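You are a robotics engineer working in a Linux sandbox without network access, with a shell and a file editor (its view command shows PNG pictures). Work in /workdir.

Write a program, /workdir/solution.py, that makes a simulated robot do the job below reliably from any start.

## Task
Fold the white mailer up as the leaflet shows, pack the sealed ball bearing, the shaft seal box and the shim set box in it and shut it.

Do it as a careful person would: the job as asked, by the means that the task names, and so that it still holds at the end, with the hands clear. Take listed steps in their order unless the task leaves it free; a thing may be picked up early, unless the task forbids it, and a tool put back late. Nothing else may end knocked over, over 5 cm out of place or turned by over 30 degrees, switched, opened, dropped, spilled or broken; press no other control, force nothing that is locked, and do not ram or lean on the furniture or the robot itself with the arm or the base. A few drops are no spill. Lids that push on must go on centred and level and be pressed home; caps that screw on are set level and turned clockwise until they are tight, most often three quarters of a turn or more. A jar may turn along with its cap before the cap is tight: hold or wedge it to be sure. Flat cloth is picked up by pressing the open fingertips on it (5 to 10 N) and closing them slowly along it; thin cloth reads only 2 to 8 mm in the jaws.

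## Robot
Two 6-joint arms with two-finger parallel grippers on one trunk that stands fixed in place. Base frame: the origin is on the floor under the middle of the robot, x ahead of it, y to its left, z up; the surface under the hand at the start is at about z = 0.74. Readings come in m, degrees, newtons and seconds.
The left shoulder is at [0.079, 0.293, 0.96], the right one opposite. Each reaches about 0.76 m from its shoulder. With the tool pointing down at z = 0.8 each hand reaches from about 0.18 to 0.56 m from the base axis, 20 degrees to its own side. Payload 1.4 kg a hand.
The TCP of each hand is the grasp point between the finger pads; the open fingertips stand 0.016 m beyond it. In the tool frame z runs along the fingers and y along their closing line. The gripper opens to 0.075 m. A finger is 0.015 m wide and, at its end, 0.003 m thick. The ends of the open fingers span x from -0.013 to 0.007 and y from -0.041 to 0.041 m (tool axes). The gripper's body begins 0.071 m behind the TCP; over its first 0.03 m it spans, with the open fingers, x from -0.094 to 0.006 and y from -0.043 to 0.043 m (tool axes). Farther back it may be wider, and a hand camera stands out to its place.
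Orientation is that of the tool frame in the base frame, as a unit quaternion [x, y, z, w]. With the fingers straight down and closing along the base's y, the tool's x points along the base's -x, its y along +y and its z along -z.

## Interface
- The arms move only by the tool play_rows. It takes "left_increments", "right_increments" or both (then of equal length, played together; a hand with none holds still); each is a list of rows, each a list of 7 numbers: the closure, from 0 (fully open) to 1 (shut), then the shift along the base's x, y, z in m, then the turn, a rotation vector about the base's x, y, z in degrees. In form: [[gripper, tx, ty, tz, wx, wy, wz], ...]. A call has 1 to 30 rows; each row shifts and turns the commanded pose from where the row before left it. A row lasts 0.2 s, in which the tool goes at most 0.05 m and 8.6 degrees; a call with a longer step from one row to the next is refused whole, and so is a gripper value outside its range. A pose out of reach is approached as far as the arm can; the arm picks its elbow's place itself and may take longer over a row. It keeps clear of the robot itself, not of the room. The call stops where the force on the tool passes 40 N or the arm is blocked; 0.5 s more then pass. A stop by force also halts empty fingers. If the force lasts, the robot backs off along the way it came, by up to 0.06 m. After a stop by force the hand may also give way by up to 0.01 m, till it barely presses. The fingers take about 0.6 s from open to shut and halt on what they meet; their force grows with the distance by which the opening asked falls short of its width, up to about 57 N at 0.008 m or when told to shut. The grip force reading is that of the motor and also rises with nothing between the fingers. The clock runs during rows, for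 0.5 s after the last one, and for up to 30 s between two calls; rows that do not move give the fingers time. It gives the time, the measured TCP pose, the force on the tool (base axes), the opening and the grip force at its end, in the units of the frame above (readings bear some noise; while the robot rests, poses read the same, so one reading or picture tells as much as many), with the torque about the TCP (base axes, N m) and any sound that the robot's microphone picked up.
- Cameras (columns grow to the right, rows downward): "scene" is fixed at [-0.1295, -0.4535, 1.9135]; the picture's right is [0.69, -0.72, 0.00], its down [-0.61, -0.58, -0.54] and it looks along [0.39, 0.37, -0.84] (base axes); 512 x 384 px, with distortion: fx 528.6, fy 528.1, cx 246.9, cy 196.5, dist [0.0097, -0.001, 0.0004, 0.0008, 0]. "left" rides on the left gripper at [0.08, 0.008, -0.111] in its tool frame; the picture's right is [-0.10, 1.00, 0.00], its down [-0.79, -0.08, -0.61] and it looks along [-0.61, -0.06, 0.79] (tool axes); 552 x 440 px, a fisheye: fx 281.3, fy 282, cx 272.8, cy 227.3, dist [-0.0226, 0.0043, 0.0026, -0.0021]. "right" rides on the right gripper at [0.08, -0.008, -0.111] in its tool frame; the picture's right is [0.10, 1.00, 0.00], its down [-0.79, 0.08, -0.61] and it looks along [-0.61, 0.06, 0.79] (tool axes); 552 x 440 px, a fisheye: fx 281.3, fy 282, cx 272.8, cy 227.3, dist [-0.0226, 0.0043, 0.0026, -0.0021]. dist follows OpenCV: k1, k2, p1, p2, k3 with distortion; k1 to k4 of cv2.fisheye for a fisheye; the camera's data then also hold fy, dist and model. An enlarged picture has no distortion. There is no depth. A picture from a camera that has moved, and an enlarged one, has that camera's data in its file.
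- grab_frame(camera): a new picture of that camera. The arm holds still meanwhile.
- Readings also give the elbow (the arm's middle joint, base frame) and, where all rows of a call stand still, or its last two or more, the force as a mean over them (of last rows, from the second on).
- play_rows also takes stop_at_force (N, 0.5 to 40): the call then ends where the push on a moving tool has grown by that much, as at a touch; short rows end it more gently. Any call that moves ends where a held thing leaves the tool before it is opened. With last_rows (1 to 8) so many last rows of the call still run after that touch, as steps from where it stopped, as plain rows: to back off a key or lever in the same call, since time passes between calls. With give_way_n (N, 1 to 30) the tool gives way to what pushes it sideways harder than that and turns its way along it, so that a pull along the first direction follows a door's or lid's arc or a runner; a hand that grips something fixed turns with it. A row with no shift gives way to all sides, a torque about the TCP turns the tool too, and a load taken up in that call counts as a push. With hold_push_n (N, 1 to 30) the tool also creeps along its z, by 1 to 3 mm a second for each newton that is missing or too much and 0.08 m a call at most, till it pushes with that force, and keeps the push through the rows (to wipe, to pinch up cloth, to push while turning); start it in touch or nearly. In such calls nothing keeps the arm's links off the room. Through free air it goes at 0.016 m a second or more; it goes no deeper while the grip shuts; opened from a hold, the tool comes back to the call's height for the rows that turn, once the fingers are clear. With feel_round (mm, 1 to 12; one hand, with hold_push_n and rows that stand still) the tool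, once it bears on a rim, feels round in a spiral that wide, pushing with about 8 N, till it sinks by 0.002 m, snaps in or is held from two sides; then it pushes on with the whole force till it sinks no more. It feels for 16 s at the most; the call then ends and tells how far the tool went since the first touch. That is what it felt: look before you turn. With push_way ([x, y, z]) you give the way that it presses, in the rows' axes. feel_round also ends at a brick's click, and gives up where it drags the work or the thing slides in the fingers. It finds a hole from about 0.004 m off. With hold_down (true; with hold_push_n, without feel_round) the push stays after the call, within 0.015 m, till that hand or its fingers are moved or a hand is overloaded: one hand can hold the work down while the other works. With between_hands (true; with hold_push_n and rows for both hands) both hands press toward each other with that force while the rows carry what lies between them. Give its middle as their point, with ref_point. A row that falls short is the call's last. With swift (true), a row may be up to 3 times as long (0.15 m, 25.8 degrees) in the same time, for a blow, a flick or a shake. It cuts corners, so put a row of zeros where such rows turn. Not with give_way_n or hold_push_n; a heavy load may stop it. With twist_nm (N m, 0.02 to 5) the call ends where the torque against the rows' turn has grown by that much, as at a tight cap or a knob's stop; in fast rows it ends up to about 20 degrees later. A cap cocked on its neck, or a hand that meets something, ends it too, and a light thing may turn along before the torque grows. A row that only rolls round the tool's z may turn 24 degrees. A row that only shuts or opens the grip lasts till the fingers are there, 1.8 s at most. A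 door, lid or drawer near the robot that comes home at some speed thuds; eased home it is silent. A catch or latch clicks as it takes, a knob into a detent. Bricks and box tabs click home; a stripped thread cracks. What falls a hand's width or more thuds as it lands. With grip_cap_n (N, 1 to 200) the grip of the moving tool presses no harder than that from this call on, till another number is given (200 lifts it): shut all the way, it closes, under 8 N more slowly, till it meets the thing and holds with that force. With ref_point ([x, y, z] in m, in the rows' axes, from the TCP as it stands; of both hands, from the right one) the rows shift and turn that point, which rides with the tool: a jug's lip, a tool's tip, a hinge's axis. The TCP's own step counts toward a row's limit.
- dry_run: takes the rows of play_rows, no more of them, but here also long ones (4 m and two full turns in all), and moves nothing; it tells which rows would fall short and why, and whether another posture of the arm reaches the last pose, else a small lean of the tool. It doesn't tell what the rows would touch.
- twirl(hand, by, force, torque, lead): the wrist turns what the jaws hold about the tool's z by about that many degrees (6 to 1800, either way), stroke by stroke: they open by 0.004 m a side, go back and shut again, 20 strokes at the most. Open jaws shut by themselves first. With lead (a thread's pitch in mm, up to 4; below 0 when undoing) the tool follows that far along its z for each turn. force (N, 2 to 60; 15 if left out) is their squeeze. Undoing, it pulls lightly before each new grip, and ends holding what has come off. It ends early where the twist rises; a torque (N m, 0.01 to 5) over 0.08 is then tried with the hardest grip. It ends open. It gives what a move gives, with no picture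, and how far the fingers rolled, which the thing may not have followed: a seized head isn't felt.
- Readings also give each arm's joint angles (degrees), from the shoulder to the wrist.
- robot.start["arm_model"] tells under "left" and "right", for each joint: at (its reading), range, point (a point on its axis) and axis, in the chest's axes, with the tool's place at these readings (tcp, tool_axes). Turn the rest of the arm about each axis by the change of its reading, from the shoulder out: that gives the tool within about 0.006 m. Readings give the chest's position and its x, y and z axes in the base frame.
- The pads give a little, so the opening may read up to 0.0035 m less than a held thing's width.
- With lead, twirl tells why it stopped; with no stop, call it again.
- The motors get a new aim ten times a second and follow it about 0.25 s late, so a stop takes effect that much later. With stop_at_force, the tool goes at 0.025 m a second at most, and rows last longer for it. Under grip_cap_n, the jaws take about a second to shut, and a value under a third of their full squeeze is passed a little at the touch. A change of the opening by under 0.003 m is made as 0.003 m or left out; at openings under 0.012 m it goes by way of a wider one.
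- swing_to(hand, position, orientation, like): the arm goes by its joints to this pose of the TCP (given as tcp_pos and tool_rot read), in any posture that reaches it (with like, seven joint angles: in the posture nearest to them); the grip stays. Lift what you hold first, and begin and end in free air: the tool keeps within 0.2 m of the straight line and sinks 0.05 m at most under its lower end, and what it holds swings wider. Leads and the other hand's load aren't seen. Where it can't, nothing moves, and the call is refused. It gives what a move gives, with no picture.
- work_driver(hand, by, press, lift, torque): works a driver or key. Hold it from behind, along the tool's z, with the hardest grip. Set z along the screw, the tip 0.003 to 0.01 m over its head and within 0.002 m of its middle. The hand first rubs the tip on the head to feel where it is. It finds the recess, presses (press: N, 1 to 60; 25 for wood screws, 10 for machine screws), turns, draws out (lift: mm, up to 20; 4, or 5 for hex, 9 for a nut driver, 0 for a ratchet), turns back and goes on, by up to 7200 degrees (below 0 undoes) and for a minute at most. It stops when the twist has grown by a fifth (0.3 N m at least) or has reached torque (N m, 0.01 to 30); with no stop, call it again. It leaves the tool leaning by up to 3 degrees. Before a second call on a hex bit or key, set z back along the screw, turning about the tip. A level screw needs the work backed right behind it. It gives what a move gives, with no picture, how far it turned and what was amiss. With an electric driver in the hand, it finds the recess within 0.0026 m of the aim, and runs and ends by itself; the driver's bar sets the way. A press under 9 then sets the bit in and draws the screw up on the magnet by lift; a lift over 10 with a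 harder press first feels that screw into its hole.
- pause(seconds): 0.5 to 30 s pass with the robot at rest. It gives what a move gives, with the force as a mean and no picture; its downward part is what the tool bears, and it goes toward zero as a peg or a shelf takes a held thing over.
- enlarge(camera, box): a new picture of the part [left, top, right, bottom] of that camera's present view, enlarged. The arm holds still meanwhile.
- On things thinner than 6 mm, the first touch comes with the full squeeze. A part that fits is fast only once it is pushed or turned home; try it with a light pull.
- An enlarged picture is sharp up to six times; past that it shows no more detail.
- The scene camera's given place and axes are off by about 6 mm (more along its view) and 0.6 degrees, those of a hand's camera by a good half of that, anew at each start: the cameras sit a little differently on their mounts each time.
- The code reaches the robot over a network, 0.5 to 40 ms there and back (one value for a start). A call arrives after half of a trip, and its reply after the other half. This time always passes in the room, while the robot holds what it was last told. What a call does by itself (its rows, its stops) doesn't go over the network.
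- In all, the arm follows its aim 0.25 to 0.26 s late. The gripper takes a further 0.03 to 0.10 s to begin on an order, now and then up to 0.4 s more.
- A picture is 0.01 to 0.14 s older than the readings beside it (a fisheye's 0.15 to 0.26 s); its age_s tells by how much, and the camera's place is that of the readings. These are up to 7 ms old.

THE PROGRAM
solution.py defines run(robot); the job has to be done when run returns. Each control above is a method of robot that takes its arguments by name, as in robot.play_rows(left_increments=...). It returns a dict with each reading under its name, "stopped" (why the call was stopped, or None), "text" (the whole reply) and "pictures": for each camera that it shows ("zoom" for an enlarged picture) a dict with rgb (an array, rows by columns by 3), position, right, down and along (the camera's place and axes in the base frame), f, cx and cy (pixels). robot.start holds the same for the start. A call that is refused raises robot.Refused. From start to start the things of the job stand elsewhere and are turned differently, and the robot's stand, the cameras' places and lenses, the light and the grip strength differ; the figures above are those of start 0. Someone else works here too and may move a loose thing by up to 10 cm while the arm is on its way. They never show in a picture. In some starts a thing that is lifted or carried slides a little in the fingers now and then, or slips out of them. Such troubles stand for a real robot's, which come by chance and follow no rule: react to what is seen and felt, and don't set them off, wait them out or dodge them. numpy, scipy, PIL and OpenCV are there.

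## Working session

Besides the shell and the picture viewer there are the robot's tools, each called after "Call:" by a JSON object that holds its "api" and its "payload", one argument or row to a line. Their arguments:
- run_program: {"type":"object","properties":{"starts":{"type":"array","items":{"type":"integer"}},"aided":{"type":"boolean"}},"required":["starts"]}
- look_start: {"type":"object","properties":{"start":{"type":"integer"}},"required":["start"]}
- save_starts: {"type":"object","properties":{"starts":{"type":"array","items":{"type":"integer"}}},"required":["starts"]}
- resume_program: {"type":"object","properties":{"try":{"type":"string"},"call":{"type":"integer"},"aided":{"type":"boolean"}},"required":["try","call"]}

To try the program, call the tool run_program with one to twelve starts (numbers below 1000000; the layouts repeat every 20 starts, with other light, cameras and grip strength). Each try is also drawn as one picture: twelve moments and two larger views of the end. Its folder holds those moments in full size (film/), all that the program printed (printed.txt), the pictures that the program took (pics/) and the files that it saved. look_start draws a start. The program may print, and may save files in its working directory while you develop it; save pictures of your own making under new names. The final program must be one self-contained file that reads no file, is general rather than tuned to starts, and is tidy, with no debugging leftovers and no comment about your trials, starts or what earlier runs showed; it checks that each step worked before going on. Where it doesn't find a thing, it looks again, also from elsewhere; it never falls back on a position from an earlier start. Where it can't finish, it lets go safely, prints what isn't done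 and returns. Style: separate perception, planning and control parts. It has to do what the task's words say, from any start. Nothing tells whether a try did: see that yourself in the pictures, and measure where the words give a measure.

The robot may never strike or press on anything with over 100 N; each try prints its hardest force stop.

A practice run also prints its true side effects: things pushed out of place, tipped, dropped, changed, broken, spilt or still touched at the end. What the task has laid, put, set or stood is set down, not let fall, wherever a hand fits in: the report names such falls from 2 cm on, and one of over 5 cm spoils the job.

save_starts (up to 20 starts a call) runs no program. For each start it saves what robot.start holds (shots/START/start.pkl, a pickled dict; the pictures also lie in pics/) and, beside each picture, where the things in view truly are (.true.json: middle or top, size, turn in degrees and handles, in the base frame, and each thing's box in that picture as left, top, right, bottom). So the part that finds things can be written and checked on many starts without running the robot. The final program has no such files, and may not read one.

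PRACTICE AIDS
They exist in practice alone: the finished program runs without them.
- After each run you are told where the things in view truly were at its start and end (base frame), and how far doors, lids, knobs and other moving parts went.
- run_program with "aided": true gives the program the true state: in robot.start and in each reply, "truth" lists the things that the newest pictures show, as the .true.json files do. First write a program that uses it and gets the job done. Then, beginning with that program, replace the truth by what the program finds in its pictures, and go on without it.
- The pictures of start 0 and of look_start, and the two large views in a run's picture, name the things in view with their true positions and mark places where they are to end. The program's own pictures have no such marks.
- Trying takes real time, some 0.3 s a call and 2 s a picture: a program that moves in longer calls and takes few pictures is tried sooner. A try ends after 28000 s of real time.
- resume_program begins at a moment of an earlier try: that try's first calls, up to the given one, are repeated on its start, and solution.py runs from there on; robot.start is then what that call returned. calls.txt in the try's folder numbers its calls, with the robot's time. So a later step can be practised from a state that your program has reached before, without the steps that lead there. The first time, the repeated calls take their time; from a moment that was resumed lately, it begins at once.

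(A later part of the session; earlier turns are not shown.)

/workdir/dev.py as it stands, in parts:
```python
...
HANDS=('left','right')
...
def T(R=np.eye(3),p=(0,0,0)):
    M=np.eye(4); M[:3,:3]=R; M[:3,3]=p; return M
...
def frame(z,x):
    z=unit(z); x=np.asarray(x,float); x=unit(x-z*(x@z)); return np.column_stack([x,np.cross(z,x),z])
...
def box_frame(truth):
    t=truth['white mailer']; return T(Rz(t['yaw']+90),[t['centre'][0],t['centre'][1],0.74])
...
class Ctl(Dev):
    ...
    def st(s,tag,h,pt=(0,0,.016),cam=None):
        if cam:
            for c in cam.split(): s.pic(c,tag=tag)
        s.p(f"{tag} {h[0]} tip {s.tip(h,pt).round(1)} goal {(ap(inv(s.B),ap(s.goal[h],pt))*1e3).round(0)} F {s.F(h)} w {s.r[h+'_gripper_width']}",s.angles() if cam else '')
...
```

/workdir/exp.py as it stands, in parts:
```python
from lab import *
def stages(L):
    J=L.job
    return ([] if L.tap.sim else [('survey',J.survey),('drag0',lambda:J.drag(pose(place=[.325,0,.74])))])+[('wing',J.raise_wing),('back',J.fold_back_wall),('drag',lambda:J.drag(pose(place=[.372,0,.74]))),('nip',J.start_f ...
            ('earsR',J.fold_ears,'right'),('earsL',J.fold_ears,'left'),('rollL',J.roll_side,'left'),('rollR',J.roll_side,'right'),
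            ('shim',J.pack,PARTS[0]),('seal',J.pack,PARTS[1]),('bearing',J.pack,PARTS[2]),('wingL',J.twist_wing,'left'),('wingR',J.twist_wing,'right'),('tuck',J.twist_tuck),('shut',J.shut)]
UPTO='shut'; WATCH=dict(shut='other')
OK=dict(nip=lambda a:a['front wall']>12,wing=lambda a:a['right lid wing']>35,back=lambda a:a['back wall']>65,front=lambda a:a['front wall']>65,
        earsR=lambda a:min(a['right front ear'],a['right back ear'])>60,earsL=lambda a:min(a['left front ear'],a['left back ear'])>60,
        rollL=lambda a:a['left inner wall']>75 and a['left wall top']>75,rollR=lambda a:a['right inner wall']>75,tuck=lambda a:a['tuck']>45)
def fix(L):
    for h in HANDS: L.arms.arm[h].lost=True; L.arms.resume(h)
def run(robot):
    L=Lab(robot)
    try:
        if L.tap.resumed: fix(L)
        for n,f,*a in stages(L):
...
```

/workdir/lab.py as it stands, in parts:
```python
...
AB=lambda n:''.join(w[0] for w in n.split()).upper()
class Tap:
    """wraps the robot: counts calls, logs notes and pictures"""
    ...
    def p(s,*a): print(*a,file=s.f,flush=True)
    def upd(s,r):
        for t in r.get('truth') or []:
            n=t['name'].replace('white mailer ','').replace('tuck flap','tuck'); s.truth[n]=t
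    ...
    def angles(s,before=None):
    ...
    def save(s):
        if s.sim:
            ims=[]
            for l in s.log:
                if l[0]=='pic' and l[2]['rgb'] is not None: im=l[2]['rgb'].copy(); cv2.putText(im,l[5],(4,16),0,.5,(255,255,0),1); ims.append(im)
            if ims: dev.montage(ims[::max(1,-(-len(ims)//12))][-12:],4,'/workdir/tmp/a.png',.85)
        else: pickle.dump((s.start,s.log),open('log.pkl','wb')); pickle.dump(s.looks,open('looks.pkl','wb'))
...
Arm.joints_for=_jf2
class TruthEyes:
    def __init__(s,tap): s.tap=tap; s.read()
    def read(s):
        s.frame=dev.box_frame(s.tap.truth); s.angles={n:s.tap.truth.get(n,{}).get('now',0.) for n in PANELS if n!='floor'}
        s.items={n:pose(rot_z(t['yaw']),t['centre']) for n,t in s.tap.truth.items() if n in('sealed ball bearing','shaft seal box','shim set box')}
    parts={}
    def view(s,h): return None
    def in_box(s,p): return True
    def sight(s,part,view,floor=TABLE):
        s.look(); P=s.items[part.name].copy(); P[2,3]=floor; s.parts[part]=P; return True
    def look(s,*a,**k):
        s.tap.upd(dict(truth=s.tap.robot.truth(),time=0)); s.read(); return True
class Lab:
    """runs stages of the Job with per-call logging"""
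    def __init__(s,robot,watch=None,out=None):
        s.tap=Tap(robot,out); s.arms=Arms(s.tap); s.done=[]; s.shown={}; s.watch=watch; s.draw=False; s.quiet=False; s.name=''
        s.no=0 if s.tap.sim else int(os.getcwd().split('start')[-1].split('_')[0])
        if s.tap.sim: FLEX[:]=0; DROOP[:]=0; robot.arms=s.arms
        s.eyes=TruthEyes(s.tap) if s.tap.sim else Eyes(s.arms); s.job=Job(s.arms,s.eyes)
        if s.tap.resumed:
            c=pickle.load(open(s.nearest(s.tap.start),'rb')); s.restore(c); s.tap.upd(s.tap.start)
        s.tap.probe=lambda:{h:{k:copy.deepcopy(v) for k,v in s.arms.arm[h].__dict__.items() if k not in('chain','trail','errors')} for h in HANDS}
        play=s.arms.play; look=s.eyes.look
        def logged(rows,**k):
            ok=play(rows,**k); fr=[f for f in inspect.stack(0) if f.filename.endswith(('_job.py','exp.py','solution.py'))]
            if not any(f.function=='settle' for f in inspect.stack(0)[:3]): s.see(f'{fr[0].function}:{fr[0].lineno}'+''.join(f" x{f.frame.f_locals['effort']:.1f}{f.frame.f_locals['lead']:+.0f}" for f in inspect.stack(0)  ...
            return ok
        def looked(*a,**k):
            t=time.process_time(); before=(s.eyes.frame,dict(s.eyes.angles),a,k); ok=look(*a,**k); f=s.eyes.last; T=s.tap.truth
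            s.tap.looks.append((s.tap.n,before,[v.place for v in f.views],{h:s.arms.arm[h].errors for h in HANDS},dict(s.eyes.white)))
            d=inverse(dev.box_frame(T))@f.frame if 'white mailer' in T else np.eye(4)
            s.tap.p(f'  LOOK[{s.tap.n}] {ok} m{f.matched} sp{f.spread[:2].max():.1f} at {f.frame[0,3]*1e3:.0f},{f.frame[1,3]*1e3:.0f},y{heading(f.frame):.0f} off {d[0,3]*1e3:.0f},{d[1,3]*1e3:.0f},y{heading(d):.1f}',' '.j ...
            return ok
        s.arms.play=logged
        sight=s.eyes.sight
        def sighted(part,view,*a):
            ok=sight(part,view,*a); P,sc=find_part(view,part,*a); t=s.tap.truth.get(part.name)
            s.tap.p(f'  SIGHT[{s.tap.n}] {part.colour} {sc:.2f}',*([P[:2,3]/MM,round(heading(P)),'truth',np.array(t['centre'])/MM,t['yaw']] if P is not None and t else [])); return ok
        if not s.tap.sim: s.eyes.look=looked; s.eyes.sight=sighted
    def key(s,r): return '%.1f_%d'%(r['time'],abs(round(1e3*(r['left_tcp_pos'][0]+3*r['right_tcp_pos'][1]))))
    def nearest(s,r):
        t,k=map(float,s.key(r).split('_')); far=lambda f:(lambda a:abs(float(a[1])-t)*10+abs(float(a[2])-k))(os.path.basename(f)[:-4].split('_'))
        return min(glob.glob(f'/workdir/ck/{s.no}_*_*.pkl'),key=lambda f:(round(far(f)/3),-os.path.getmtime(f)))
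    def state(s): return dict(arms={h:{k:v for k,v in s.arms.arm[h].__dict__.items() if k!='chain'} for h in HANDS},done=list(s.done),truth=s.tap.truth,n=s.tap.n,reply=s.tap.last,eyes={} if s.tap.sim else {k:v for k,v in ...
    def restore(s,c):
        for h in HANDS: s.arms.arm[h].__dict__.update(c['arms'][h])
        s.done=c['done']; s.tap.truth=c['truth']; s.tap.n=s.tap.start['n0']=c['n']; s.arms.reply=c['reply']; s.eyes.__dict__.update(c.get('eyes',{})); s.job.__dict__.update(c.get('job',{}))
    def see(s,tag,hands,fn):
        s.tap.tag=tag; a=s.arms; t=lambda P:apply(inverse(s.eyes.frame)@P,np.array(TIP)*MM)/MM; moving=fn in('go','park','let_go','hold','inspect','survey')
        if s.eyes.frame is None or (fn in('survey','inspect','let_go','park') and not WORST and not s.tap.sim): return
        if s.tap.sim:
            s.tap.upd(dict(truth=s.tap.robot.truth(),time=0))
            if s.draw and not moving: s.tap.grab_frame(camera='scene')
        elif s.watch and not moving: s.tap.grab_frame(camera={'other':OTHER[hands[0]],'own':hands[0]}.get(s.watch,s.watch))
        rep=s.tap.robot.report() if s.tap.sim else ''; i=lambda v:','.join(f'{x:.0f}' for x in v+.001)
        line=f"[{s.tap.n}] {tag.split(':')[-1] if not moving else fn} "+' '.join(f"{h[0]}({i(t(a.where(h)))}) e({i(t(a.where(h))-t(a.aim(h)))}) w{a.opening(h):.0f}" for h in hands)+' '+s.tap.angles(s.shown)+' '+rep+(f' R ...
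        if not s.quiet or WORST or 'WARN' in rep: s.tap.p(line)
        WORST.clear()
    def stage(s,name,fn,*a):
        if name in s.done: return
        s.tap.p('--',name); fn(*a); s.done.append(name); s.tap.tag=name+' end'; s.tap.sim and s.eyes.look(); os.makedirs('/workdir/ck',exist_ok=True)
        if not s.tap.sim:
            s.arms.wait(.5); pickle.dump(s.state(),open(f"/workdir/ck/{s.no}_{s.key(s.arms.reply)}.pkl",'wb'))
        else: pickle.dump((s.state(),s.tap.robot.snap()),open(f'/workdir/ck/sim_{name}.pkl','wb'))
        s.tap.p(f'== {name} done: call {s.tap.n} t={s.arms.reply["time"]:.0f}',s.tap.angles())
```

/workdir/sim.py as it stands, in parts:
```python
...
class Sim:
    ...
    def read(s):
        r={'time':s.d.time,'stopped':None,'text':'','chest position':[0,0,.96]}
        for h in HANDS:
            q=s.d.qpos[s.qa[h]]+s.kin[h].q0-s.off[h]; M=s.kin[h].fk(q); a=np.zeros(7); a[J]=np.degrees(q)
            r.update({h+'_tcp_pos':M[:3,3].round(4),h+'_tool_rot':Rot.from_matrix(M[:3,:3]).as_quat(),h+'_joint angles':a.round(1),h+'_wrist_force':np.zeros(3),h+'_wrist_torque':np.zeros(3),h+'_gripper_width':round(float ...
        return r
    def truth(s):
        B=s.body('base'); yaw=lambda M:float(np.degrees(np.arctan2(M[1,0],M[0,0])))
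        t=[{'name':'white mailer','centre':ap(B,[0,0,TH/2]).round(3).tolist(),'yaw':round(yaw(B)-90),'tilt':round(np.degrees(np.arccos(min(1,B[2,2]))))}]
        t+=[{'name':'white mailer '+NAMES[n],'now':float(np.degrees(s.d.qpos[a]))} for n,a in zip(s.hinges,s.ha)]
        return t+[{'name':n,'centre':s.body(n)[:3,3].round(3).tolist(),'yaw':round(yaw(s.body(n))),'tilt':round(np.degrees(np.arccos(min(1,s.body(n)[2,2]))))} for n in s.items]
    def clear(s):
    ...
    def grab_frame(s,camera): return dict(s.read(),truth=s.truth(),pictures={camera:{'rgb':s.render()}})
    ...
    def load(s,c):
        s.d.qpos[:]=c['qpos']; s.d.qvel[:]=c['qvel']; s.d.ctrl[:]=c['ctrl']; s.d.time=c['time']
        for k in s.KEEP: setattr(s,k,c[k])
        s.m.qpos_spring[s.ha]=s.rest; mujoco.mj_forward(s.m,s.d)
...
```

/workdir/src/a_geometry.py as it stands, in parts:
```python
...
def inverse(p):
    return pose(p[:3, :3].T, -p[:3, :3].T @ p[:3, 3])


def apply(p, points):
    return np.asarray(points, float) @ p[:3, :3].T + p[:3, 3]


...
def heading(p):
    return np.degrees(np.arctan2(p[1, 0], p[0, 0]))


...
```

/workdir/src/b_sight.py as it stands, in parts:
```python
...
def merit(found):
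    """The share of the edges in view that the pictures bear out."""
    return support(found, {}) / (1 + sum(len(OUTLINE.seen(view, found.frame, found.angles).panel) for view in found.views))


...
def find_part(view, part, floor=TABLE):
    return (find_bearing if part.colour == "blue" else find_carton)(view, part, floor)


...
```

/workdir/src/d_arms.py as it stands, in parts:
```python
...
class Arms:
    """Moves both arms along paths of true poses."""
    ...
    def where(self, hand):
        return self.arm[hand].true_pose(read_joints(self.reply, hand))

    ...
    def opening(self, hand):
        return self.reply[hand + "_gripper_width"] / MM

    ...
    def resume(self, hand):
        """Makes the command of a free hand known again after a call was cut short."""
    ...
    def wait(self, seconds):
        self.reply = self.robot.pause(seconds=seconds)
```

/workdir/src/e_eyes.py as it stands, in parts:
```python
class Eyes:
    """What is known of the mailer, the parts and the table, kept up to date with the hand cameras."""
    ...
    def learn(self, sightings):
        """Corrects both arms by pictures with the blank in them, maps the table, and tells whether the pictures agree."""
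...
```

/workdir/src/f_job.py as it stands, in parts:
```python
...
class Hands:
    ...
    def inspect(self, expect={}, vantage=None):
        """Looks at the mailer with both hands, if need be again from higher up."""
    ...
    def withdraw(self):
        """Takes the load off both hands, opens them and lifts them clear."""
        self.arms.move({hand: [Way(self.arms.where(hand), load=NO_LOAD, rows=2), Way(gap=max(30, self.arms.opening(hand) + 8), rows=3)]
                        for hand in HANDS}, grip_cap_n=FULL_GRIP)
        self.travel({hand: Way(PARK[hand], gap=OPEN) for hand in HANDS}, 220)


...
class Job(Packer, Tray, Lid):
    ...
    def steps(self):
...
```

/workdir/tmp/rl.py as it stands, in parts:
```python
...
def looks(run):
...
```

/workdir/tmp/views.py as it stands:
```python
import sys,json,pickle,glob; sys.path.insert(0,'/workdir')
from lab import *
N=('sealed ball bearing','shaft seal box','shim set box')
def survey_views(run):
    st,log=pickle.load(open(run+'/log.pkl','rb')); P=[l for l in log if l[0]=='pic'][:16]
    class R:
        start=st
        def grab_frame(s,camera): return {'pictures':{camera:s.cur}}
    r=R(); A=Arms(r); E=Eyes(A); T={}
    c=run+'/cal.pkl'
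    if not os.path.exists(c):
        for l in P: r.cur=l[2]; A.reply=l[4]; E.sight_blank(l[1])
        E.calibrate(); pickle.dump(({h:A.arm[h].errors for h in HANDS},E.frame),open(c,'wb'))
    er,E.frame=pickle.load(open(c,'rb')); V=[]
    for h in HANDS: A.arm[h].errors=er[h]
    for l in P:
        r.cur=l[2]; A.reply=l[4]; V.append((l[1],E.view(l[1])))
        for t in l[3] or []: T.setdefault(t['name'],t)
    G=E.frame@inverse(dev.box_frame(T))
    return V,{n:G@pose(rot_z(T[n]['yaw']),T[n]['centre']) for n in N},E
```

```bash
cd /workdir && cp lab.py tmp/lab_old.py && cp exp.py tmp/exp_old.py && python3 - <<'E'
import re
s=open('lab.py').read()
a=s.index('class TruthEyes'); 
new='''class Lab:
    """runs the steps of the Job with per-call logging and checkpoints"""
    def __init__(s,robot,out=None):
        s.tap=Tap(robot,out); s.arms=Arms(s.tap); s.done=[]; s.shown={}; s.watch=None
        s.no=int(os.getcwd().split('start')[-1].split('_')[0])
        s.eyes=Eyes(s.arms); s.job=Job(s.arms,s.eyes)
        if s.tap.resumed:
            c=pickle.load(open(s.nearest(s.tap.start),'rb')); s.restore(c); s.tap.upd(s.tap.start)
        s.tap.probe=lambda:{h:{k:copy.deepcopy(v) for k,v in s.arms.arm[h].__dict__.items() if k not in('chain','trail','errors')} for h in HANDS}
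        play=s.arms.play; look=s.eyes.look; sight=s.eyes.sight; learn=s.eyes.learn
        def logged(rows,**k):
            ok=play(rows,**k); st=inspect.stack(0); fr=[f for f in st if f.filename.endswith(('_job.py','exp.py','solution.py'))]
            if not any(f.function=='settle' for f in st[:3]): s.see(f'{fr[0].function}:{fr[0].lineno}'+''.join(f" x{f.frame.f_locals['effort']:.1f}{f.frame.f_locals['lead']:+.0f}" for f in st if f.function=='follow') if fr else '',list(rows),[f.function for f in fr])
            return ok
        def looked(*a,**k):
            t=time.process_time(); before=(s.eyes.frame,dict(s.eyes.angles),a,k); ok=look(*a,**k); f=s.eyes.last; T=s.tap.truth
            s.tap.looks.append((s.tap.n,before,[v.place for v in f.views],{h:s.arms.arm[h].errors for h in HANDS},dict(s.eyes.white)))
            d=inverse(dev.box_frame(T))@f.frame if 'white mailer' in T else np.eye(4)
            s.tap.p(f'  LOOK[{s.tap.n}] {ok} m{f.matched} q{merit(f):.2f} at {f.frame[0,3]*1e3:.0f},{f.frame[1,3]*1e3:.0f},y{heading(f.frame):.0f} off {d[0,3]*1e3:.0f},{d[1,3]*1e3:.0f},y{heading(d):.1f}',' '.join(f"{AB(n)}={x:.0f}/{T.get(n,{}).get('now',0):.0f}" for n,x in f.angles.items() if (T and abs(x-T.get(n,{}).get('now',0))>3) or (a and n in a[0])),f'{time.process_time()-t:.1f}s')
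            return ok
        def sighted(part,views):
            ok=sight(part,views); caller=inspect.stack(0)[1].function
            if caller!='look':
                P,sc=max((find_part(v,part) for v in views),key=lambda f:f[1]); t=s.tap.truth.get(part.name)
                s.tap.p(f'  SIGHT[{s.tap.n}] {caller} {part.colour} {sc:.2f}',*([P[:2,3]/MM,round(heading(P))] if P is not None else []),*(['truth',np.array(t['centre'])/MM,t['yaw']] if t else []))
            return ok
        def learned(sightings):
            ok=learn(sightings); f=s.eyes.frame
            s.tap.p(f'  LEARN[{s.tap.n}] {ok}',''.join('.x'[b is None] for _,b in sightings),*([f[:2,3]/MM,round(heading(f))] if f is not None else []),s.tap.angles(s.shown)); return ok
        s.arms.play=logged; s.eyes.look=looked; s.eyes.sight=sighted; s.eyes.learn=learned
    def key(s,r): return '%.1f_%d'%(r['time'],abs(round(1e3*(r['left_tcp_pos'][0]+3*r['right_tcp_pos'][1]))))
    def nearest(s,r):
        t,k=map(float,s.key(r).split('_')); far=lambda f:(lambda a:abs(float(a[1])-t)*10+abs(float(a[2])-k))(os.path.basename(f)[:-4].split('_'))
        return min(glob.glob(f'/workdir/ck/{s.no}_*_*.pkl'),key=lambda f:(round(far(f)/3),-os.path.getmtime(f)))
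    def state(s): return dict(arms={h:{k:v for k,v in s.arms.arm[h].__dict__.items() if k!='chain'} for h in HANDS},done=list(s.done),truth=s.tap.truth,n=s.tap.n,reply=s.tap.last,clicks=s.arms.clicks,eyes={k:v for k,v in s.eyes.__dict__.items() if k not in('arms','look','sight','learn','last','views')})
    def restore(s,c):
        for h in HANDS: s.arms.arm[h].__dict__.update(c['arms'][h])
        s.done=c['done']; s.tap.truth=c['truth']; s.tap.n=s.tap.start['n0']=c['n']; s.arms.reply=c['reply']; s.eyes.__dict__.update(c['eyes'])
    def see(s,tag,hands,fns):
        s.tap.tag=tag; a=s.arms; t=lambda P:apply(inverse(s.eyes.frame)@P,np.array(TIP)*MM)/MM; fn=fns[0] if fns else ''; moving=fn in('travel','let_go','hold','survey')
        if s.eyes.frame is None or (any(f in('survey','inspect','let_go','park') for f in fns[:2]) and not WORST): return
        if s.watch and not moving: s.tap.grab_frame(camera={'other':OTHER[hands[0]],'own':hands[0]}.get(s.watch,s.watch))
        i=lambda v:','.join(f'{x:.0f}' for x in v+.001)
        s.tap.p(f"[{s.tap.n}] {tag if not moving else fn} "+' '.join(f"{h[0]}({i(t(a.where(h)))}) e({i(t(a.where(h))-t(a.aim(h)))}) w{a.opening(h):.0f}" for h in hands)+' '+s.tap.angles(s.shown)+(f' REACH {WORST}' if WORST else ''))
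        WORST.clear()
    def stage(s,name,fn):
        if name in s.done: return
        s.tap.p('--',name); fn(); s.done.append(name); s.tap.tag=name+' end'; os.makedirs('/workdir/ck',exist_ok=True)
        s.arms.wait(.5); pickle.dump(s.state(),open(f"/workdir/ck/{s.no}_{s.key(s.arms.reply)}.pkl",'wb'))
        s.tap.p(f'== {name}: call {s.tap.n} t={s.arms.reply["time"]:.0f}',s.tap.angles())
'''
open('lab.py','w').write(s[:a]+new)
open('exp.py','w').write('''from lab import *
import traceback
UPTO=None; WATCH={}
def run(robot):
    L=Lab(robot)
    try:
        if L.tap.resumed:
            for h in HANDS: L.arms.arm[h].lost=True; L.arms.resume(h)
        for n,f in L.job.steps():
            L.watch=WATCH.get(n); L.stage(n,f)
            if n==UPTO: return
        L.job.withdraw(); L.arms.wait(20); L.tap.grab_frame(camera='scene'); L.tap.p('== END',L.tap.angles())
    except (Trouble,robot.Refused) as e: L.tap.p('== TROUBLE',e); print('TROUBLE',e)
    except Exception: L.tap.p('== ERROR',traceback.format_exc()); print('ERROR')
    finally: L.tap.save()
''')
E
mkdir -p ck_old && mv ck/* ck_old/ ; cat solution.py; python3 -c "import exp"; sed -n 1,40p sim.py | cut -c1-220; grep -n "def \|class " sim.py | cut -c1-150; cat tmp/rl.py | head -30
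```

```text
import sys; sys.path.insert(0,'/workdir'); from exp import run
"""own rough offline model (from measurements) with a fake robot API, for checking motions"""
import mujoco, pickle, copy
from dev import *
from model import PANELS, NAMES, TH
from scipy.spatial import ConvexHull
f=lambda v:' '.join(f'{x:.6g}' for x in np.ravel(v))
def boxv(a,b): return np.array([[x,y,z] for x in (a[0],b[0]) for y in (a[1],b[1]) for z in (a[2],b[2])],float)
def cylv(c,r,z0,z1,n=10): return np.array([[c[0]+r*np.cos(t),c[1]+r*np.sin(t),z] for t in np.arange(n)*2*np.pi/n for z in (z0,z1)])
FING=np.array([(-5,0,16),(7,0,16),(-5,2.6,16),(7,2.6,16),(7,0,-60),(7,24,-48),(7,24,-60),(-85,0,-52),(-85,24,-52),(-85,0,-60),(-85,24,-60)],float)
HAND={'palm':boxv((-94,-43,-88),(6,43,-62)),'motor':cylv((-44.5,0),29,-200,-88),'stick':boxv((-16,-5,-116),(70,5,-106)),'cam':boxv((68,-14,-124),(96,14,-96))}
HL={'F':190,'B':190,'L':175,'T':165,'FE':57,'BE':57,'O':123,'I':117,'W':110}
class Refused(Exception): pass
class Sim:
    Refused=Refused
    def __init__(s,pose=(.33,0,0),err=0.,seed=0,share=.62,stiff=1.15,mu=.7,items=(),start=11,erected=False):
        rng=np.random.default_rng(seed); st=pickle.load(open(f'/workdir/shots/{start}/start.pkl','rb')); s.model=st['arm_model']
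        s.kin={h:Kin(st['arm_model'][h],np.array([0,0,.96])) for h in HANDS}; s.share=share
        s.off={h:np.radians(rng.normal(0,1,6)*err*np.array([.15,.1,.12,.3,.3,.3])) for h in HANDS}
        s.V={}; A=[]; act=[]; eq=[]; W=[]
        def mesh(n,V,extra=''): s.V[n]=np.array(V); A.append(f'<mesh name="{n}" vertex="{f(V)}"/>'); return f'<geom name="{n}" type="mesh" mesh="{n}" {extra}/>'
        for h,bit in zip(HANDS,(2,4)):
            K=s.kin[h]; x=''; ct=f'contype="{bit}" conaffinity="1" priority="1"'
            for j in range(6):
                x+=f'<body name="{h}{j}" gravcomp="1"><inertial pos="{f(K.pt[min(j+1,5)])}" mass="{[.5,1,.7,.3,.3,.4][j]}" diaginertia=".001 .001 .001"/><joint name="{h}{j}" pos="{f(K.pt[j])}" axis="{f(K.ax[j])}" armatur
                act.append(f'<position name="{h}{j}" joint="{h}{j}" kp="{KP[j]}"/>')
            for n,V in HAND.items(): x+=mesh(f'{h[0]}_{n}',ap(K.M,V/1e3),ct+' friction=".5"')
            for sg,n in ((1,'p'),(-1,'m')):
                x+=f'<body name="{h}{n}" gravcomp="1"><inertial pos="{f(K.M[:3,3])}" mass=".05" diaginertia="1e-5 1e-5 1e-5"/><joint name="{h}{n}" type="slide" axis="{f(sg*K.M[:3,1])}" range="0 .0375" solreflimit=".004 1
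                act.append(f'<position name="{h}{n}" joint="{h}{n}" kp="14000" forcerange="-57 57"/>')
            eq.append(f'<joint joint1="{h}p" joint2="{h}m" solref=".004 1" solimp=".99 .999 .001"/>'); W.append(x+'</body>'*6)
        s.hinges=[n for n in PANELS if n!='base']; s.M0=np.array([stiff*HL[n if n in HL else ('I' if n[1:]=='T' else n[1:])]/1e3 for n in s.hinges]); s.k=s.M0/np.radians(6); s.emax=np.full(len(s.k),np.radians(6))
        def body(n):
            par,pt,ax,out=PANELS[n]; V=np.array([(u/1e3,v/1e3,z) for u,v in out for z in (0,TH)])
            if n[1:] in ('T','I'): V[:,1]=np.sign(V[:,1])*np.clip(abs(V[:,1]),*((.1615,.1679) if n[1]=='T' else (.168,.2287)))
            g=mesh('c_'+n,V,'density="1750" friction=".43"')
            if par is None: x=f'<body name="base" gravcomp=".9" pos="{pose[0]} {pose[1]} .74" euler="0 0 {np.radians(pose[2])}"><joint type="free" name="card" armature="0"/>'
            else:
                k=s.k[s.hinges.index(n)]; x=f'<body name="{n}" gravcomp=".9"><joint name="{n}" pos="{pt[0]/1e3} {pt[1]/1e3} {TH/2}" axis="{ax[0]} {ax[1]} 0" stiffness="{k}" damping="{k*.1}" armature="2e-5" frictionloss="
            return x+g+''.join(body(c) for c in PANELS if PANELS[c][0]==n)+'</body>'
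        W.append(body('base')); s.items=[i[0] for i in items]
7:def boxv(a,b): return np.array([[x,y,z] for x in (a[0],b[0]) for y in (a[1],b[1]) for z in (a[2],b[2])],float)
8:def cylv(c,r,z0,z1,n=10): return np.array([[c[0]+r*np.cos(t),c[1]+r*np.sin(t),z] for t in np.arange(n)*2*np.pi/n for z in (z0,z1)])
12:class Refused(Exception): pass
13:class Sim:
15:    def __init__(s,pose=(.33,0,0),err=0.,seed=0,share=.62,stiff=1.15,mu=.7,items=(),start=11,erected=False):
20:        def mesh(n,V,extra=''): s.V[n]=np.array(V); A.append(f'<mesh name="{n}" vertex="{f(V)}"/>'); return f'<geom name="{n}" type="mesh" mesh="{n
32:        def body(n):
54:    def step(s,n=1):
69:    def contacts(s):
76:    def body(s,n): b=s.d.body(n); return T(b.xmat.reshape(3,3),b.xpos)
77:    def read(s):
83:    def truth(s):
88:    def clear(s):
98:    def play_rows(s,left_increments=None,right_increments=None,grip_cap_n=None,**kw):
120:    def pause(s,seconds): s.step(10); return s.read()
121:    def grab_frame(s,camera): return dict(s.read(),truth=s.truth(),pictures={camera:{'rgb':s.render()}})
122:    def report(s):
124:    def render(s,W=420,H=360,sc=900):
141:    def snap(s): return copy.deepcopy(dict(qpos=s.d.qpos,qvel=s.d.qvel,ctrl=s.d.ctrl,time=s.d.time,**{k:getattr(s,k) for k in s.KEEP}))
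142:    def load(s,c):
146:    def swing_to(s,hand,position,orientation,like=None): return s.read()
"""replays the looks of runs"""
from views import *
def looks(run):
    st,log=pickle.load(open(run+'/log.pkl','rb')); n0=st.get('n0',0); A=Arms(type('R',(),dict(start=st)))
    for n,(frame,angles,a,k),places,errors,white in pickle.load(open(run+'/looks.pkl','rb')):
        V=[]; T={}
        for l in log[:n-n0]:
            if l[0]=='pic':
                for t in l[3] or []: T[t['name'].replace('white mailer ','').replace('tuck flap','tuck')]=t
        for l in log[n-n0-2:n-n0]:
            h=l[1]; arm=A.arm[h]; q=read_joints(l[4],h); mount=inverse(arm.chain.forward(q))@camera_pose(l[2])
            V.append(View(l[2],errors[h].true_pose(q,arm.chain.sag(q))@mount@errors[h].camera,white[h]))
        yield n,V,frame,angles,(a[0] if a else {}),T
if __name__=='__main__':
  for r in sys.argv[1:]:
   for run in sorted(glob.glob(f'/workdir/runs/{r}*')):
    for n,V,frame,angles,expect,T in looks(run):
        t=time.process_time(); f=read_mailer(V,frame,angles,expect); t1=time.process_time()
        off=pose(place=[.06,-.07,0])@frame@pose(rot_z(14)); g=read_mailer(V,off,angles,expect); t2=time.process_time(); w=inverse(f.frame)@find_mailer(V,off,f.angles); t3=time.process_time()
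        print(run[-11:],n,f'merit {merit(f):.2f} m{f.matched} wrong {merit(g):.2f} m{g.matched} wide {w[:2,3]/MM} {heading(w):.0f} {t1-t:.1f}s {t3-t2:.1f}s',' '.join(f"{AB(k)}={x:.0f}/{T.get(k,{}).get('now',0):.0f}" for k,x in f.angles.items() if k in expect or (k in T and abs(x-T[k].get('now',0))>5)))
```

Call:
{"api": "run_program", "payload": {
  "starts": [0,5,16,18],
  "aided": true
}}

```text
start 0: the program ran to its end; ended at 806 s after 416 calls; force stops 1, the hardest at 67 N; side effects: none; picture: runs/053_start0/film.png
truly, at the start (base frame, m): white mailer middle [0.329, 0.092, 0.741], turned -86.0 degrees; sealed ball bearing middle [0.478, 0.363, 0.75], turned -57.0 degrees; white mailer inside top [0.333, 0.093, 0.743], turned -86.0 degrees; shaft seal box middle [0.578, -0.142, 0.749], turned -21.0 degrees; shim set box middle [0.297, -0.213, 0.748], turned 155.0 degrees; white mailer right inner wall middle [0.345, -0.106, 0.741], turned to 0.0 degrees (shut 90.0, open 0.0); white mailer right wall top middle [0.342, -0.072, 0.741], turned to 0.0 degrees (shut 90.0, open 0.0); white mailer right outer wall middle [0.339, -0.037, 0.741], turned to 0.0 degrees (shut 90.0, open 0.0); white mailer left outer wall middle [0.319, 0.222, 0.741], turned to 0.0 degrees (shut 90.0, open 0.0); white mailer left back ear middle [0.411, 0.222, 0.741], turned to 0.0 degrees (shut 90.0, open 0.0); white mailer right front ear middle [0.247, -0.037, 0.741], turned to -0.0 degrees (shut 90.0, open 0.0); white mailer left wall top middle [0.317, 0.257, 0.741], turned to 0.0 degrees (shut 90.0, open 0.0); white mailer back wall middle [0.422, 0.1, 0.741], turned to -0.0 degrees (shut 90.0, open 0.0); white mailer left inner wall middle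 [0.314, 0.291, 0.741], turned to 0.0 degrees (shut 90.0, open 0.0); white mailer right back ear middle [0.43, -0.023, 0.741], turned to 0.0 degrees (shut 90.0, open 0.0); white mailer left front ear middle [0.228, 0.207, 0.741], turned to -0.0 degrees (shut 90.0, open 0.0)
truly, at the end (base frame, m): white mailer middle [0.375, 0.002, 0.741], turned -92.0 degrees; sealed ball bearing middle [0.375, 0.052, 0.753], turned -165.0 degrees; white mailer inside top [0.379, 0.002, 0.743], turned -92.0 degrees; shaft seal box middle [0.372, -0.009, 0.752], turned 87.0 degrees; shim set box middle [0.372, -0.054, 0.751], turned 177.0 degrees; white mailer left lid wing middle [0.484, 0.091, 0.854], turned to 75.0 degrees (shut 90.0, open 0.0); white mailer right lid wing middle [0.479, -0.108, 0.847], turned to 38.6 degrees (shut 90.0, open 0.0); white mailer left wall top middle [0.379, 0.097, 0.804], turned to 91.1 degrees (shut 90.0, open 0.0); white mailer right wall top middle [0.371, -0.093, 0.805], turned to 90.1 degrees (shut 90.0, open 0.0); white mailer left outer wall middle [0.379, 0.1, 0.773], turned to 89.6 degrees (shut 90.0, open 0.0); white mailer left inner wall middle [0.379, 0.093, 0.773], turned to 88.2 degrees (shut 90.0, open 0.0); white mailer lid middle [0.49, -0.003, 0.833], turned to -60.4 degrees (shut 90.0, open 0.0); white mailer right back ear middle [0.406, -0.095, 0.772], turned to 89.5 degrees (shut 90.0, open 0.0); white mailer tuck flap middle [0.567, -0.006, 0.876], turned to 0.0 degrees (shut 90.0, open 0.0); white mailer right outer wall middle [0.371, -0.097, 0.773], turned to 89.6 degrees (shut 90.0, open 0.0); white mailer right inner wall middle [0.371, -0.089, 0.773], turned to 89.3 degrees (shut 90.0, open 0.0)
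truly, parts that move: white mailer right inner wall turns from 90 (shut) to 0 (open) degrees: 0 at the start, -1.6 to 101.8 on the way, 89.3 at the end; white mailer right wall top turns from 90 (shut) to 0 (open) degrees: 0 at the start, -0.2 to 98.9 on the way, 90.1 at the end; white mailer right outer wall turns from 90 (shut) to 0 (open) degrees: 0 at the start, -12.8 to 90.4 on the way, 89.6 at the end; white mailer left outer wall turns from 90 (shut) to 0 (open) degrees: 0 at the start, -10 to 90.4 on the way, 89.6 at the end; white mailer left back ear turns from 90 (shut) to 0 (open) degrees: 0 at the start, -26.1 to 151.4 on the way, 89.5 at the end; white mailer right front ear turns from 90 (shut) to 0 (open) degrees: -0 at the start, -24.1 to 152.5 on the way, 89.5 at the end; white mailer left wall top turns from 90 (shut) to 0 (open) degrees: 0 at the start, -0.2 to 91.2 on the way, 91.1 at the end; white mailer back wall turns from 90 (shut) to 0 (open) degrees: -0 at the start, -0 to 146.1 on the way, 89.2 at the end
TROUBLE the left lid wing would not stay folded

start 5: the program ran to its end; ended at 445 s after 241 calls; force stops 0; side effects: kit mailer left side is still touched; kit mailer left roll is still touched; kit mailer left inner is still touched; picture: runs/053_start5/film.png
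truly, at the start (base frame, m): white mailer middle [0.351, -0.009, 0.741], turned -100.0 degrees; sealed ball bearing middle [0.501, 0.242, 0.75], turned 137.0 degrees; white mailer inside top [0.355, -0.01, 0.743], turned -100.0 degrees; shaft seal box middle [0.364, -0.31, 0.749], turned -55.0 degrees; shim set box middle [0.567, -0.254, 0.748], turned -25.0 degrees; white mailer left outer wall middle [0.375, 0.119, 0.741], turned to 0.0 degrees (shut 90.0, open 0.0); white mailer left front ear middle [0.283, 0.128, 0.741], turned to -0.0 degrees (shut 90.0, open 0.0); white mailer right inner wall middle [0.315, -0.205, 0.741], turned to 0.0 degrees (shut 90.0, open 0.0); white mailer left wall top middle [0.381, 0.153, 0.741], turned to 0.0 degrees (shut 90.0, open 0.0); white mailer front wall middle [0.26, 0.008, 0.741], turned to 0.0 degrees (shut 90.0, open 0.0); white mailer right wall top middle [0.322, -0.171, 0.741], turned to 0.0 degrees (shut 90.0, open 0.0); white mailer left inner wall middle [0.387, 0.187, 0.741], turned to 0.0 degrees (shut 90.0, open 0.0); white mailer right back ear middle [0.419, -0.146, 0.741], turned to 0.0 degrees (shut 90.0, open 0.0); white mailer left back ear middle [0.464, 0.095, 0.741], turned to 0.0 degrees (shut 90.0, open 0.0); white mailer right outer wall middle [0.328, -0.137, 0.741], turned to 0.0 degrees (shut 90.0, open 0.0); white mailer back wall middle [0.443, -0.026, 0.741], turned to -0.0 degrees (shut 90.0, open 0.0)
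truly, at the end (base frame, m): white mailer middle [0.367, -0.058, 0.742], turned -91.0 degrees; sealed ball bearing middle [0.501, 0.242, 0.75], turned 137.0 degrees; white mailer inside top [0.371, -0.058, 0.743], turned -91.0 degrees; shaft seal box middle [0.362, -0.33, 0.749], turned -87.0 degrees; shim set box middle [0.567, -0.254, 0.748], turned -25.0 degrees; white mailer left wall top middle [0.368, 0.103, 0.745], turned to 85.2 degrees (shut 90.0, open 0.0); white mailer left inner wall middle [0.368, 0.103, 0.779], turned to 6.2 degrees (shut 90.0, open 0.0); white mailer left outer wall middle [0.368, 0.072, 0.741], turned to -0.1 degrees (shut 90.0, open 0.0); white mailer right back ear middle [0.413, -0.157, 0.78], turned to 83.2 degrees (shut 90.0, open 0.0); white mailer back wall middle [0.44, -0.059, 0.771], turned to 68.4 degrees (shut 90.0, open 0.0); white mailer left front ear middle [0.331, 0.04, 0.774], turned to 83.4 degrees (shut 90.0, open 0.0); white mailer left back ear middle [0.415, 0.04, 0.78], turned to 82.5 degrees (shut 90.0, open 0.0); white mailer right front ear middle [0.329, -0.156, 0.774], turned to 82.8 degrees (shut 90.0, open 0.0); white mailer right outer wall middle [0.365, -0.188, 0.742], turned to 0.0 degrees (shut 90.0, open 0.0); white mailer front wall middle [0.302, -0.057, 0.773], turned to 84.8 degrees (shut 90.0, open 0.0); white mailer lid middle [0.511, -0.06, 0.806], turned to -62.4 degrees (shut 90.0, open 0.0)
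truly, parts that move: white mailer left outer wall turns from 90 (shut) to 0 (open) degrees: 0 at the start, -7.8 to 71.5 on the way, -0.1 at the end; white mailer left front ear turns from 90 (shut) to 0 (open) degrees: -0 at the start, -39.3 to 152.6 on the way, 83.4 at the end; white mailer right inner wall turns from 90 (shut) to 0 (open) degrees: 0 at the start, 0 to 5.1 on the way, 0.1 at the end; white mailer left wall top turns from 90 (shut) to 0 (open) degrees: 0 at the start, -0.2 to 85.2 on the way, 85.2 at the end; white mailer front wall turns from 90 (shut) to 0 (open) degrees: 0 at the start, 0 to 149.9 on the way, 84.8 at the end; white mailer right wall top turns from 90 (shut) to 0 (open) degrees: 0 at the start, -0.2 to 3.3 on the way, -0.1 at the end; white mailer left inner wall turns from 90 (shut) to 0 (open) degrees: 0 at the start, 0 to 15 on the way, 6.2 at the end; white mailer right back ear turns from 90 (shut) to 0 (open) degrees: 0 at the start, -34.7 to 152.2 on the way, 83.2 at the end
TROUBLE the tabs of the left wall would not click home

start 16: the program ran to its end; ended at 464 s after 257 calls; force stops 0; side effects: none; picture: runs/053_start16/film.png
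truly, at the start (base frame, m): white mailer middle [0.253, -0.181, 0.741], turned -74.0 degrees; sealed ball bearing middle [0.458, 0.16, 0.75], turned -1.0 degrees; white mailer inside top [0.257, -0.18, 0.743], turned -74.0 degrees; shaft seal box middle [0.543, -0.379, 0.749], turned -149.0 degrees; shim set box middle [0.453, -0.371, 0.748], turned -111.0 degrees; white mailer left back ear middle [0.307, -0.038, 0.741], turned to 0.0 degrees (shut 90.0, open 0.0); white mailer left wall top middle [0.208, -0.023, 0.741], turned to 0.0 degrees (shut 90.0, open 0.0); white mailer left inner wall middle [0.198, 0.01, 0.741], turned to 0.0 degrees (shut 90.0, open 0.0); white mailer left outer wall middle [0.217, -0.056, 0.741], turned to 0.0 degrees (shut 90.0, open 0.0); white mailer left lid wing middle [0.401, -0.023, 0.741], turned to 0.0 degrees (shut 90.0, open 0.0); white mailer left front ear middle [0.131, -0.089, 0.741], turned to -0.0 degrees (shut 90.0, open 0.0); white mailer back wall middle [0.343, -0.155, 0.741], turned to -0.0 degrees (shut 90.0, open 0.0); white mailer right outer wall middle [0.289, -0.306, 0.741], turned to 0.0 degrees (shut 90.0, open 0.0); white mailer right wall top middle [0.299, -0.339, 0.741], turned to 0.0 degrees (shut 90.0, open 0.0); white mailer right front ear middle [0.199, -0.324, 0.741], turned to -0.0 degrees (shut 90.0, open 0.0); white mailer lid middle [0.43, -0.13, 0.741], turned to -0.0 degrees (shut 90.0, open 0.0)
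truly, at the end (base frame, m): white mailer middle [0.362, 0.001, 0.742], turned -91.0 degrees; sealed ball bearing middle [0.534, 0.223, 0.75], turned 12.0 degrees; white mailer inside top [0.366, 0.001, 0.743], turned -91.0 degrees; shaft seal box middle [0.543, -0.379, 0.749], turned -149.0 degrees; shim set box middle [0.453, -0.371, 0.748], turned -111.0 degrees; white mailer right front ear middle [0.32, -0.097, 0.776], turned to 83.4 degrees (shut 90.0, open 0.0); white mailer left front ear middle [0.291, 0.124, 0.77], turned to -13.0 degrees (shut 90.0, open 0.0); white mailer left back ear middle [0.41, 0.098, 0.779], turned to 83.3 degrees (shut 90.0, open 0.0); white mailer right back ear middle [0.407, -0.098, 0.779], turned to 82.8 degrees (shut 90.0, open 0.0); white mailer left outer wall middle [0.364, 0.131, 0.742], turned to 0.6 degrees (shut 90.0, open 0.0); white mailer left wall top middle [0.365, 0.166, 0.742], turned to 0.2 degrees (shut 90.0, open 0.0); white mailer right outer wall middle [0.36, -0.129, 0.742], turned to 0.0 degrees (shut 90.0, open 0.0); white mailer right wall top middle [0.359, -0.164, 0.742], turned to -0.2 degrees (shut 90.0, open 0.0); white mailer left inner wall middle [0.366, 0.2, 0.743], turned to 0.3 degrees (shut 90.0, open 0.0); white mailer right inner wall middle [0.358, -0.198, 0.742], turned to 0.2 degrees (shut 90.0, open 0.0); white mailer right lid wing middle [0.502, -0.106, 0.825], turned to 42.9 degrees (shut 90.0, open 0.0)
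truly, parts that move: white mailer left back ear turns from 90 (shut) to 0 (open) degrees: 0 at the start, -28.1 to 151.4 on the way, 83.3 at the end; white mailer left wall top turns from 90 (shut) to 0 (open) degrees: 0 at the start, -0.2 to 0.9 on the way, 0.2 at the end; white mailer left inner wall turns from 90 (shut) to 0 (open) degrees: 0 at the start, 0 to 1.6 on the way, 0.3 at the end; white mailer left outer wall turns from 90 (shut) to 0 (open) degrees: 0 at the start, -3.4 to 2 on the way, 0.6 at the end; white mailer left lid wing turns from 90 (shut) to 0 (open) degrees: 0 at the start, 0 to 0.1 on the way, 0.1 at the end; white mailer left front ear turns from 90 (shut) to 0 (open) degrees: -0 at the start, -39.6 to -0 on the way, -13 at the end; white mailer back wall turns from 90 (shut) to 0 (open) degrees: -0 at the start, -0 to 147.1 on the way, 69.2 at the end; white mailer right outer wall turns from 90 (shut) to 0 (open) degrees: 0 at the start, -8 to 0.8 on the way, 0 at the end
TROUBLE the left front ear would not stay folded

start 18: the program ran to its end; ended at 570 s after 304 calls; force stops 0; side effects: kit mailer right side is still touched; kit mailer right roll is still touched; kit mailer right inner is still touched; picture: runs/053_start18/film.png
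truly, at the start (base frame, m): white mailer middle [0.358, 0.106, 0.741], turned -55.0 degrees; sealed ball bearing middle [0.603, 0.408, 0.75], turned 69.0 degrees; white mailer inside top [0.361, 0.108, 0.743], turned -55.0 degrees; shaft seal box middle [0.471, -0.261, 0.749], turned -110.0 degrees; shim set box middle [0.331, -0.146, 0.748], turned -174.0 degrees; white mailer right front ear middle [0.352, -0.047, 0.741], turned to -0.0 degrees (shut 90.0, open 0.0); white mailer left back ear middle [0.363, 0.259, 0.741], turned to 0.0 degrees (shut 90.0, open 0.0); white mailer back wall middle [0.434, 0.159, 0.741], turned to -0.0 degrees (shut 90.0, open 0.0); white mailer left outer wall middle [0.284, 0.213, 0.741], turned to 0.0 degrees (shut 90.0, open 0.0); white mailer left wall top middle [0.264, 0.242, 0.741], turned to 0.0 degrees (shut 90.0, open 0.0); white mailer right outer wall middle [0.432, -0.001, 0.741], turned to 0.0 degrees (shut 90.0, open 0.0); white mailer right wall top middle [0.452, -0.029, 0.741], turned to 0.0 degrees (shut 90.0, open 0.0); white mailer front wall middle [0.282, 0.053, 0.741], turned to 0.0 degrees (shut 90.0, open 0.0); white mailer left inner wall middle [0.244, 0.27, 0.741], turned to 0.0 degrees (shut 90.0, open 0.0); white mailer right inner wall middle [0.471, -0.058, 0.741], turned to 0.0 degrees (shut 90.0, open 0.0); white mailer left front ear middle [0.213, 0.154, 0.741], turned to -0.0 degrees (shut 90.0, open 0.0)
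truly, at the end (base frame, m): white mailer middle [0.364, 0.05, 0.742], turned -90.0 degrees; sealed ball bearing middle [0.603, 0.408, 0.75], turned 69.0 degrees; white mailer inside top [0.368, 0.05, 0.743], turned -90.0 degrees; shaft seal box middle [0.471, -0.261, 0.749], turned -110.0 degrees; shim set box middle [0.558, -0.25, 0.748], turned 180.0 degrees; white mailer right wall top middle [0.363, -0.111, 0.745], turned to 86.1 degrees (shut 90.0, open 0.0); white mailer right inner wall middle [0.363, -0.111, 0.779], turned to 4.9 degrees (shut 90.0, open 0.0); white mailer right outer wall middle [0.363, -0.08, 0.741], turned to -0.0 degrees (shut 90.0, open 0.0); white mailer back wall middle [0.426, 0.05, 0.773], turned to 89.1 degrees (shut 90.0, open 0.0); white mailer right front ear middle [0.328, -0.047, 0.773], turned to 83.3 degrees (shut 90.0, open 0.0); white mailer front wall middle [0.302, 0.051, 0.773], turned to 88.0 degrees (shut 90.0, open 0.0); white mailer right back ear middle [0.398, -0.048, 0.772], turned to 83.3 degrees (shut 90.0, open 0.0); white mailer left inner wall middle [0.365, 0.142, 0.774], turned to 91.1 degrees (shut 90.0, open 0.0); white mailer left outer wall middle [0.365, 0.149, 0.773], turned to 89.6 degrees (shut 90.0, open 0.0); white mailer left wall top middle [0.365, 0.146, 0.805], turned to 88.2 degrees (shut 90.0, open 0.0); white mailer lid middle [0.481, 0.05, 0.83], turned to -63.4 degrees (shut 90.0, open 0.0)
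truly, parts that move: white mailer right front ear turns from 90 (shut) to 0 (open) degrees: -0 at the start, -28 to 152.3 on the way, 83.3 at the end; white mailer left back ear turns from 90 (shut) to 0 (open) degrees: 0 at the start, -31.8 to 150.5 on the way, 89.5 at the end; white mailer back wall turns from 90 (shut) to 0 (open) degrees: -0 at the start, -0 to 148.5 on the way, 89.1 at the end; white mailer left outer wall turns from 90 (shut) to 0 (open) degrees: 0 at the start, -4.8 to 90.3 on the way, 89.6 at the end; white mailer left wall top turns from 90 (shut) to 0 (open) degrees: 0 at the start, -0.2 to 93.7 on the way, 88.2 at the end; white mailer right outer wall turns from 90 (shut) to 0 (open) degrees: 0 at the start, -7.9 to 73.6 on the way, -0 at the end; white mailer right wall top turns from 90 (shut) to 0 (open) degrees: 0 at the start, -0.2 to 89 on the way, 86.1 at the end; white mailer front wall turns from 90 (shut) to 0 (open) degrees: 0 at the start, 0 to 147.2 on the way, 88 at the end
TROUBLE the tabs of the right wall would not click home
```

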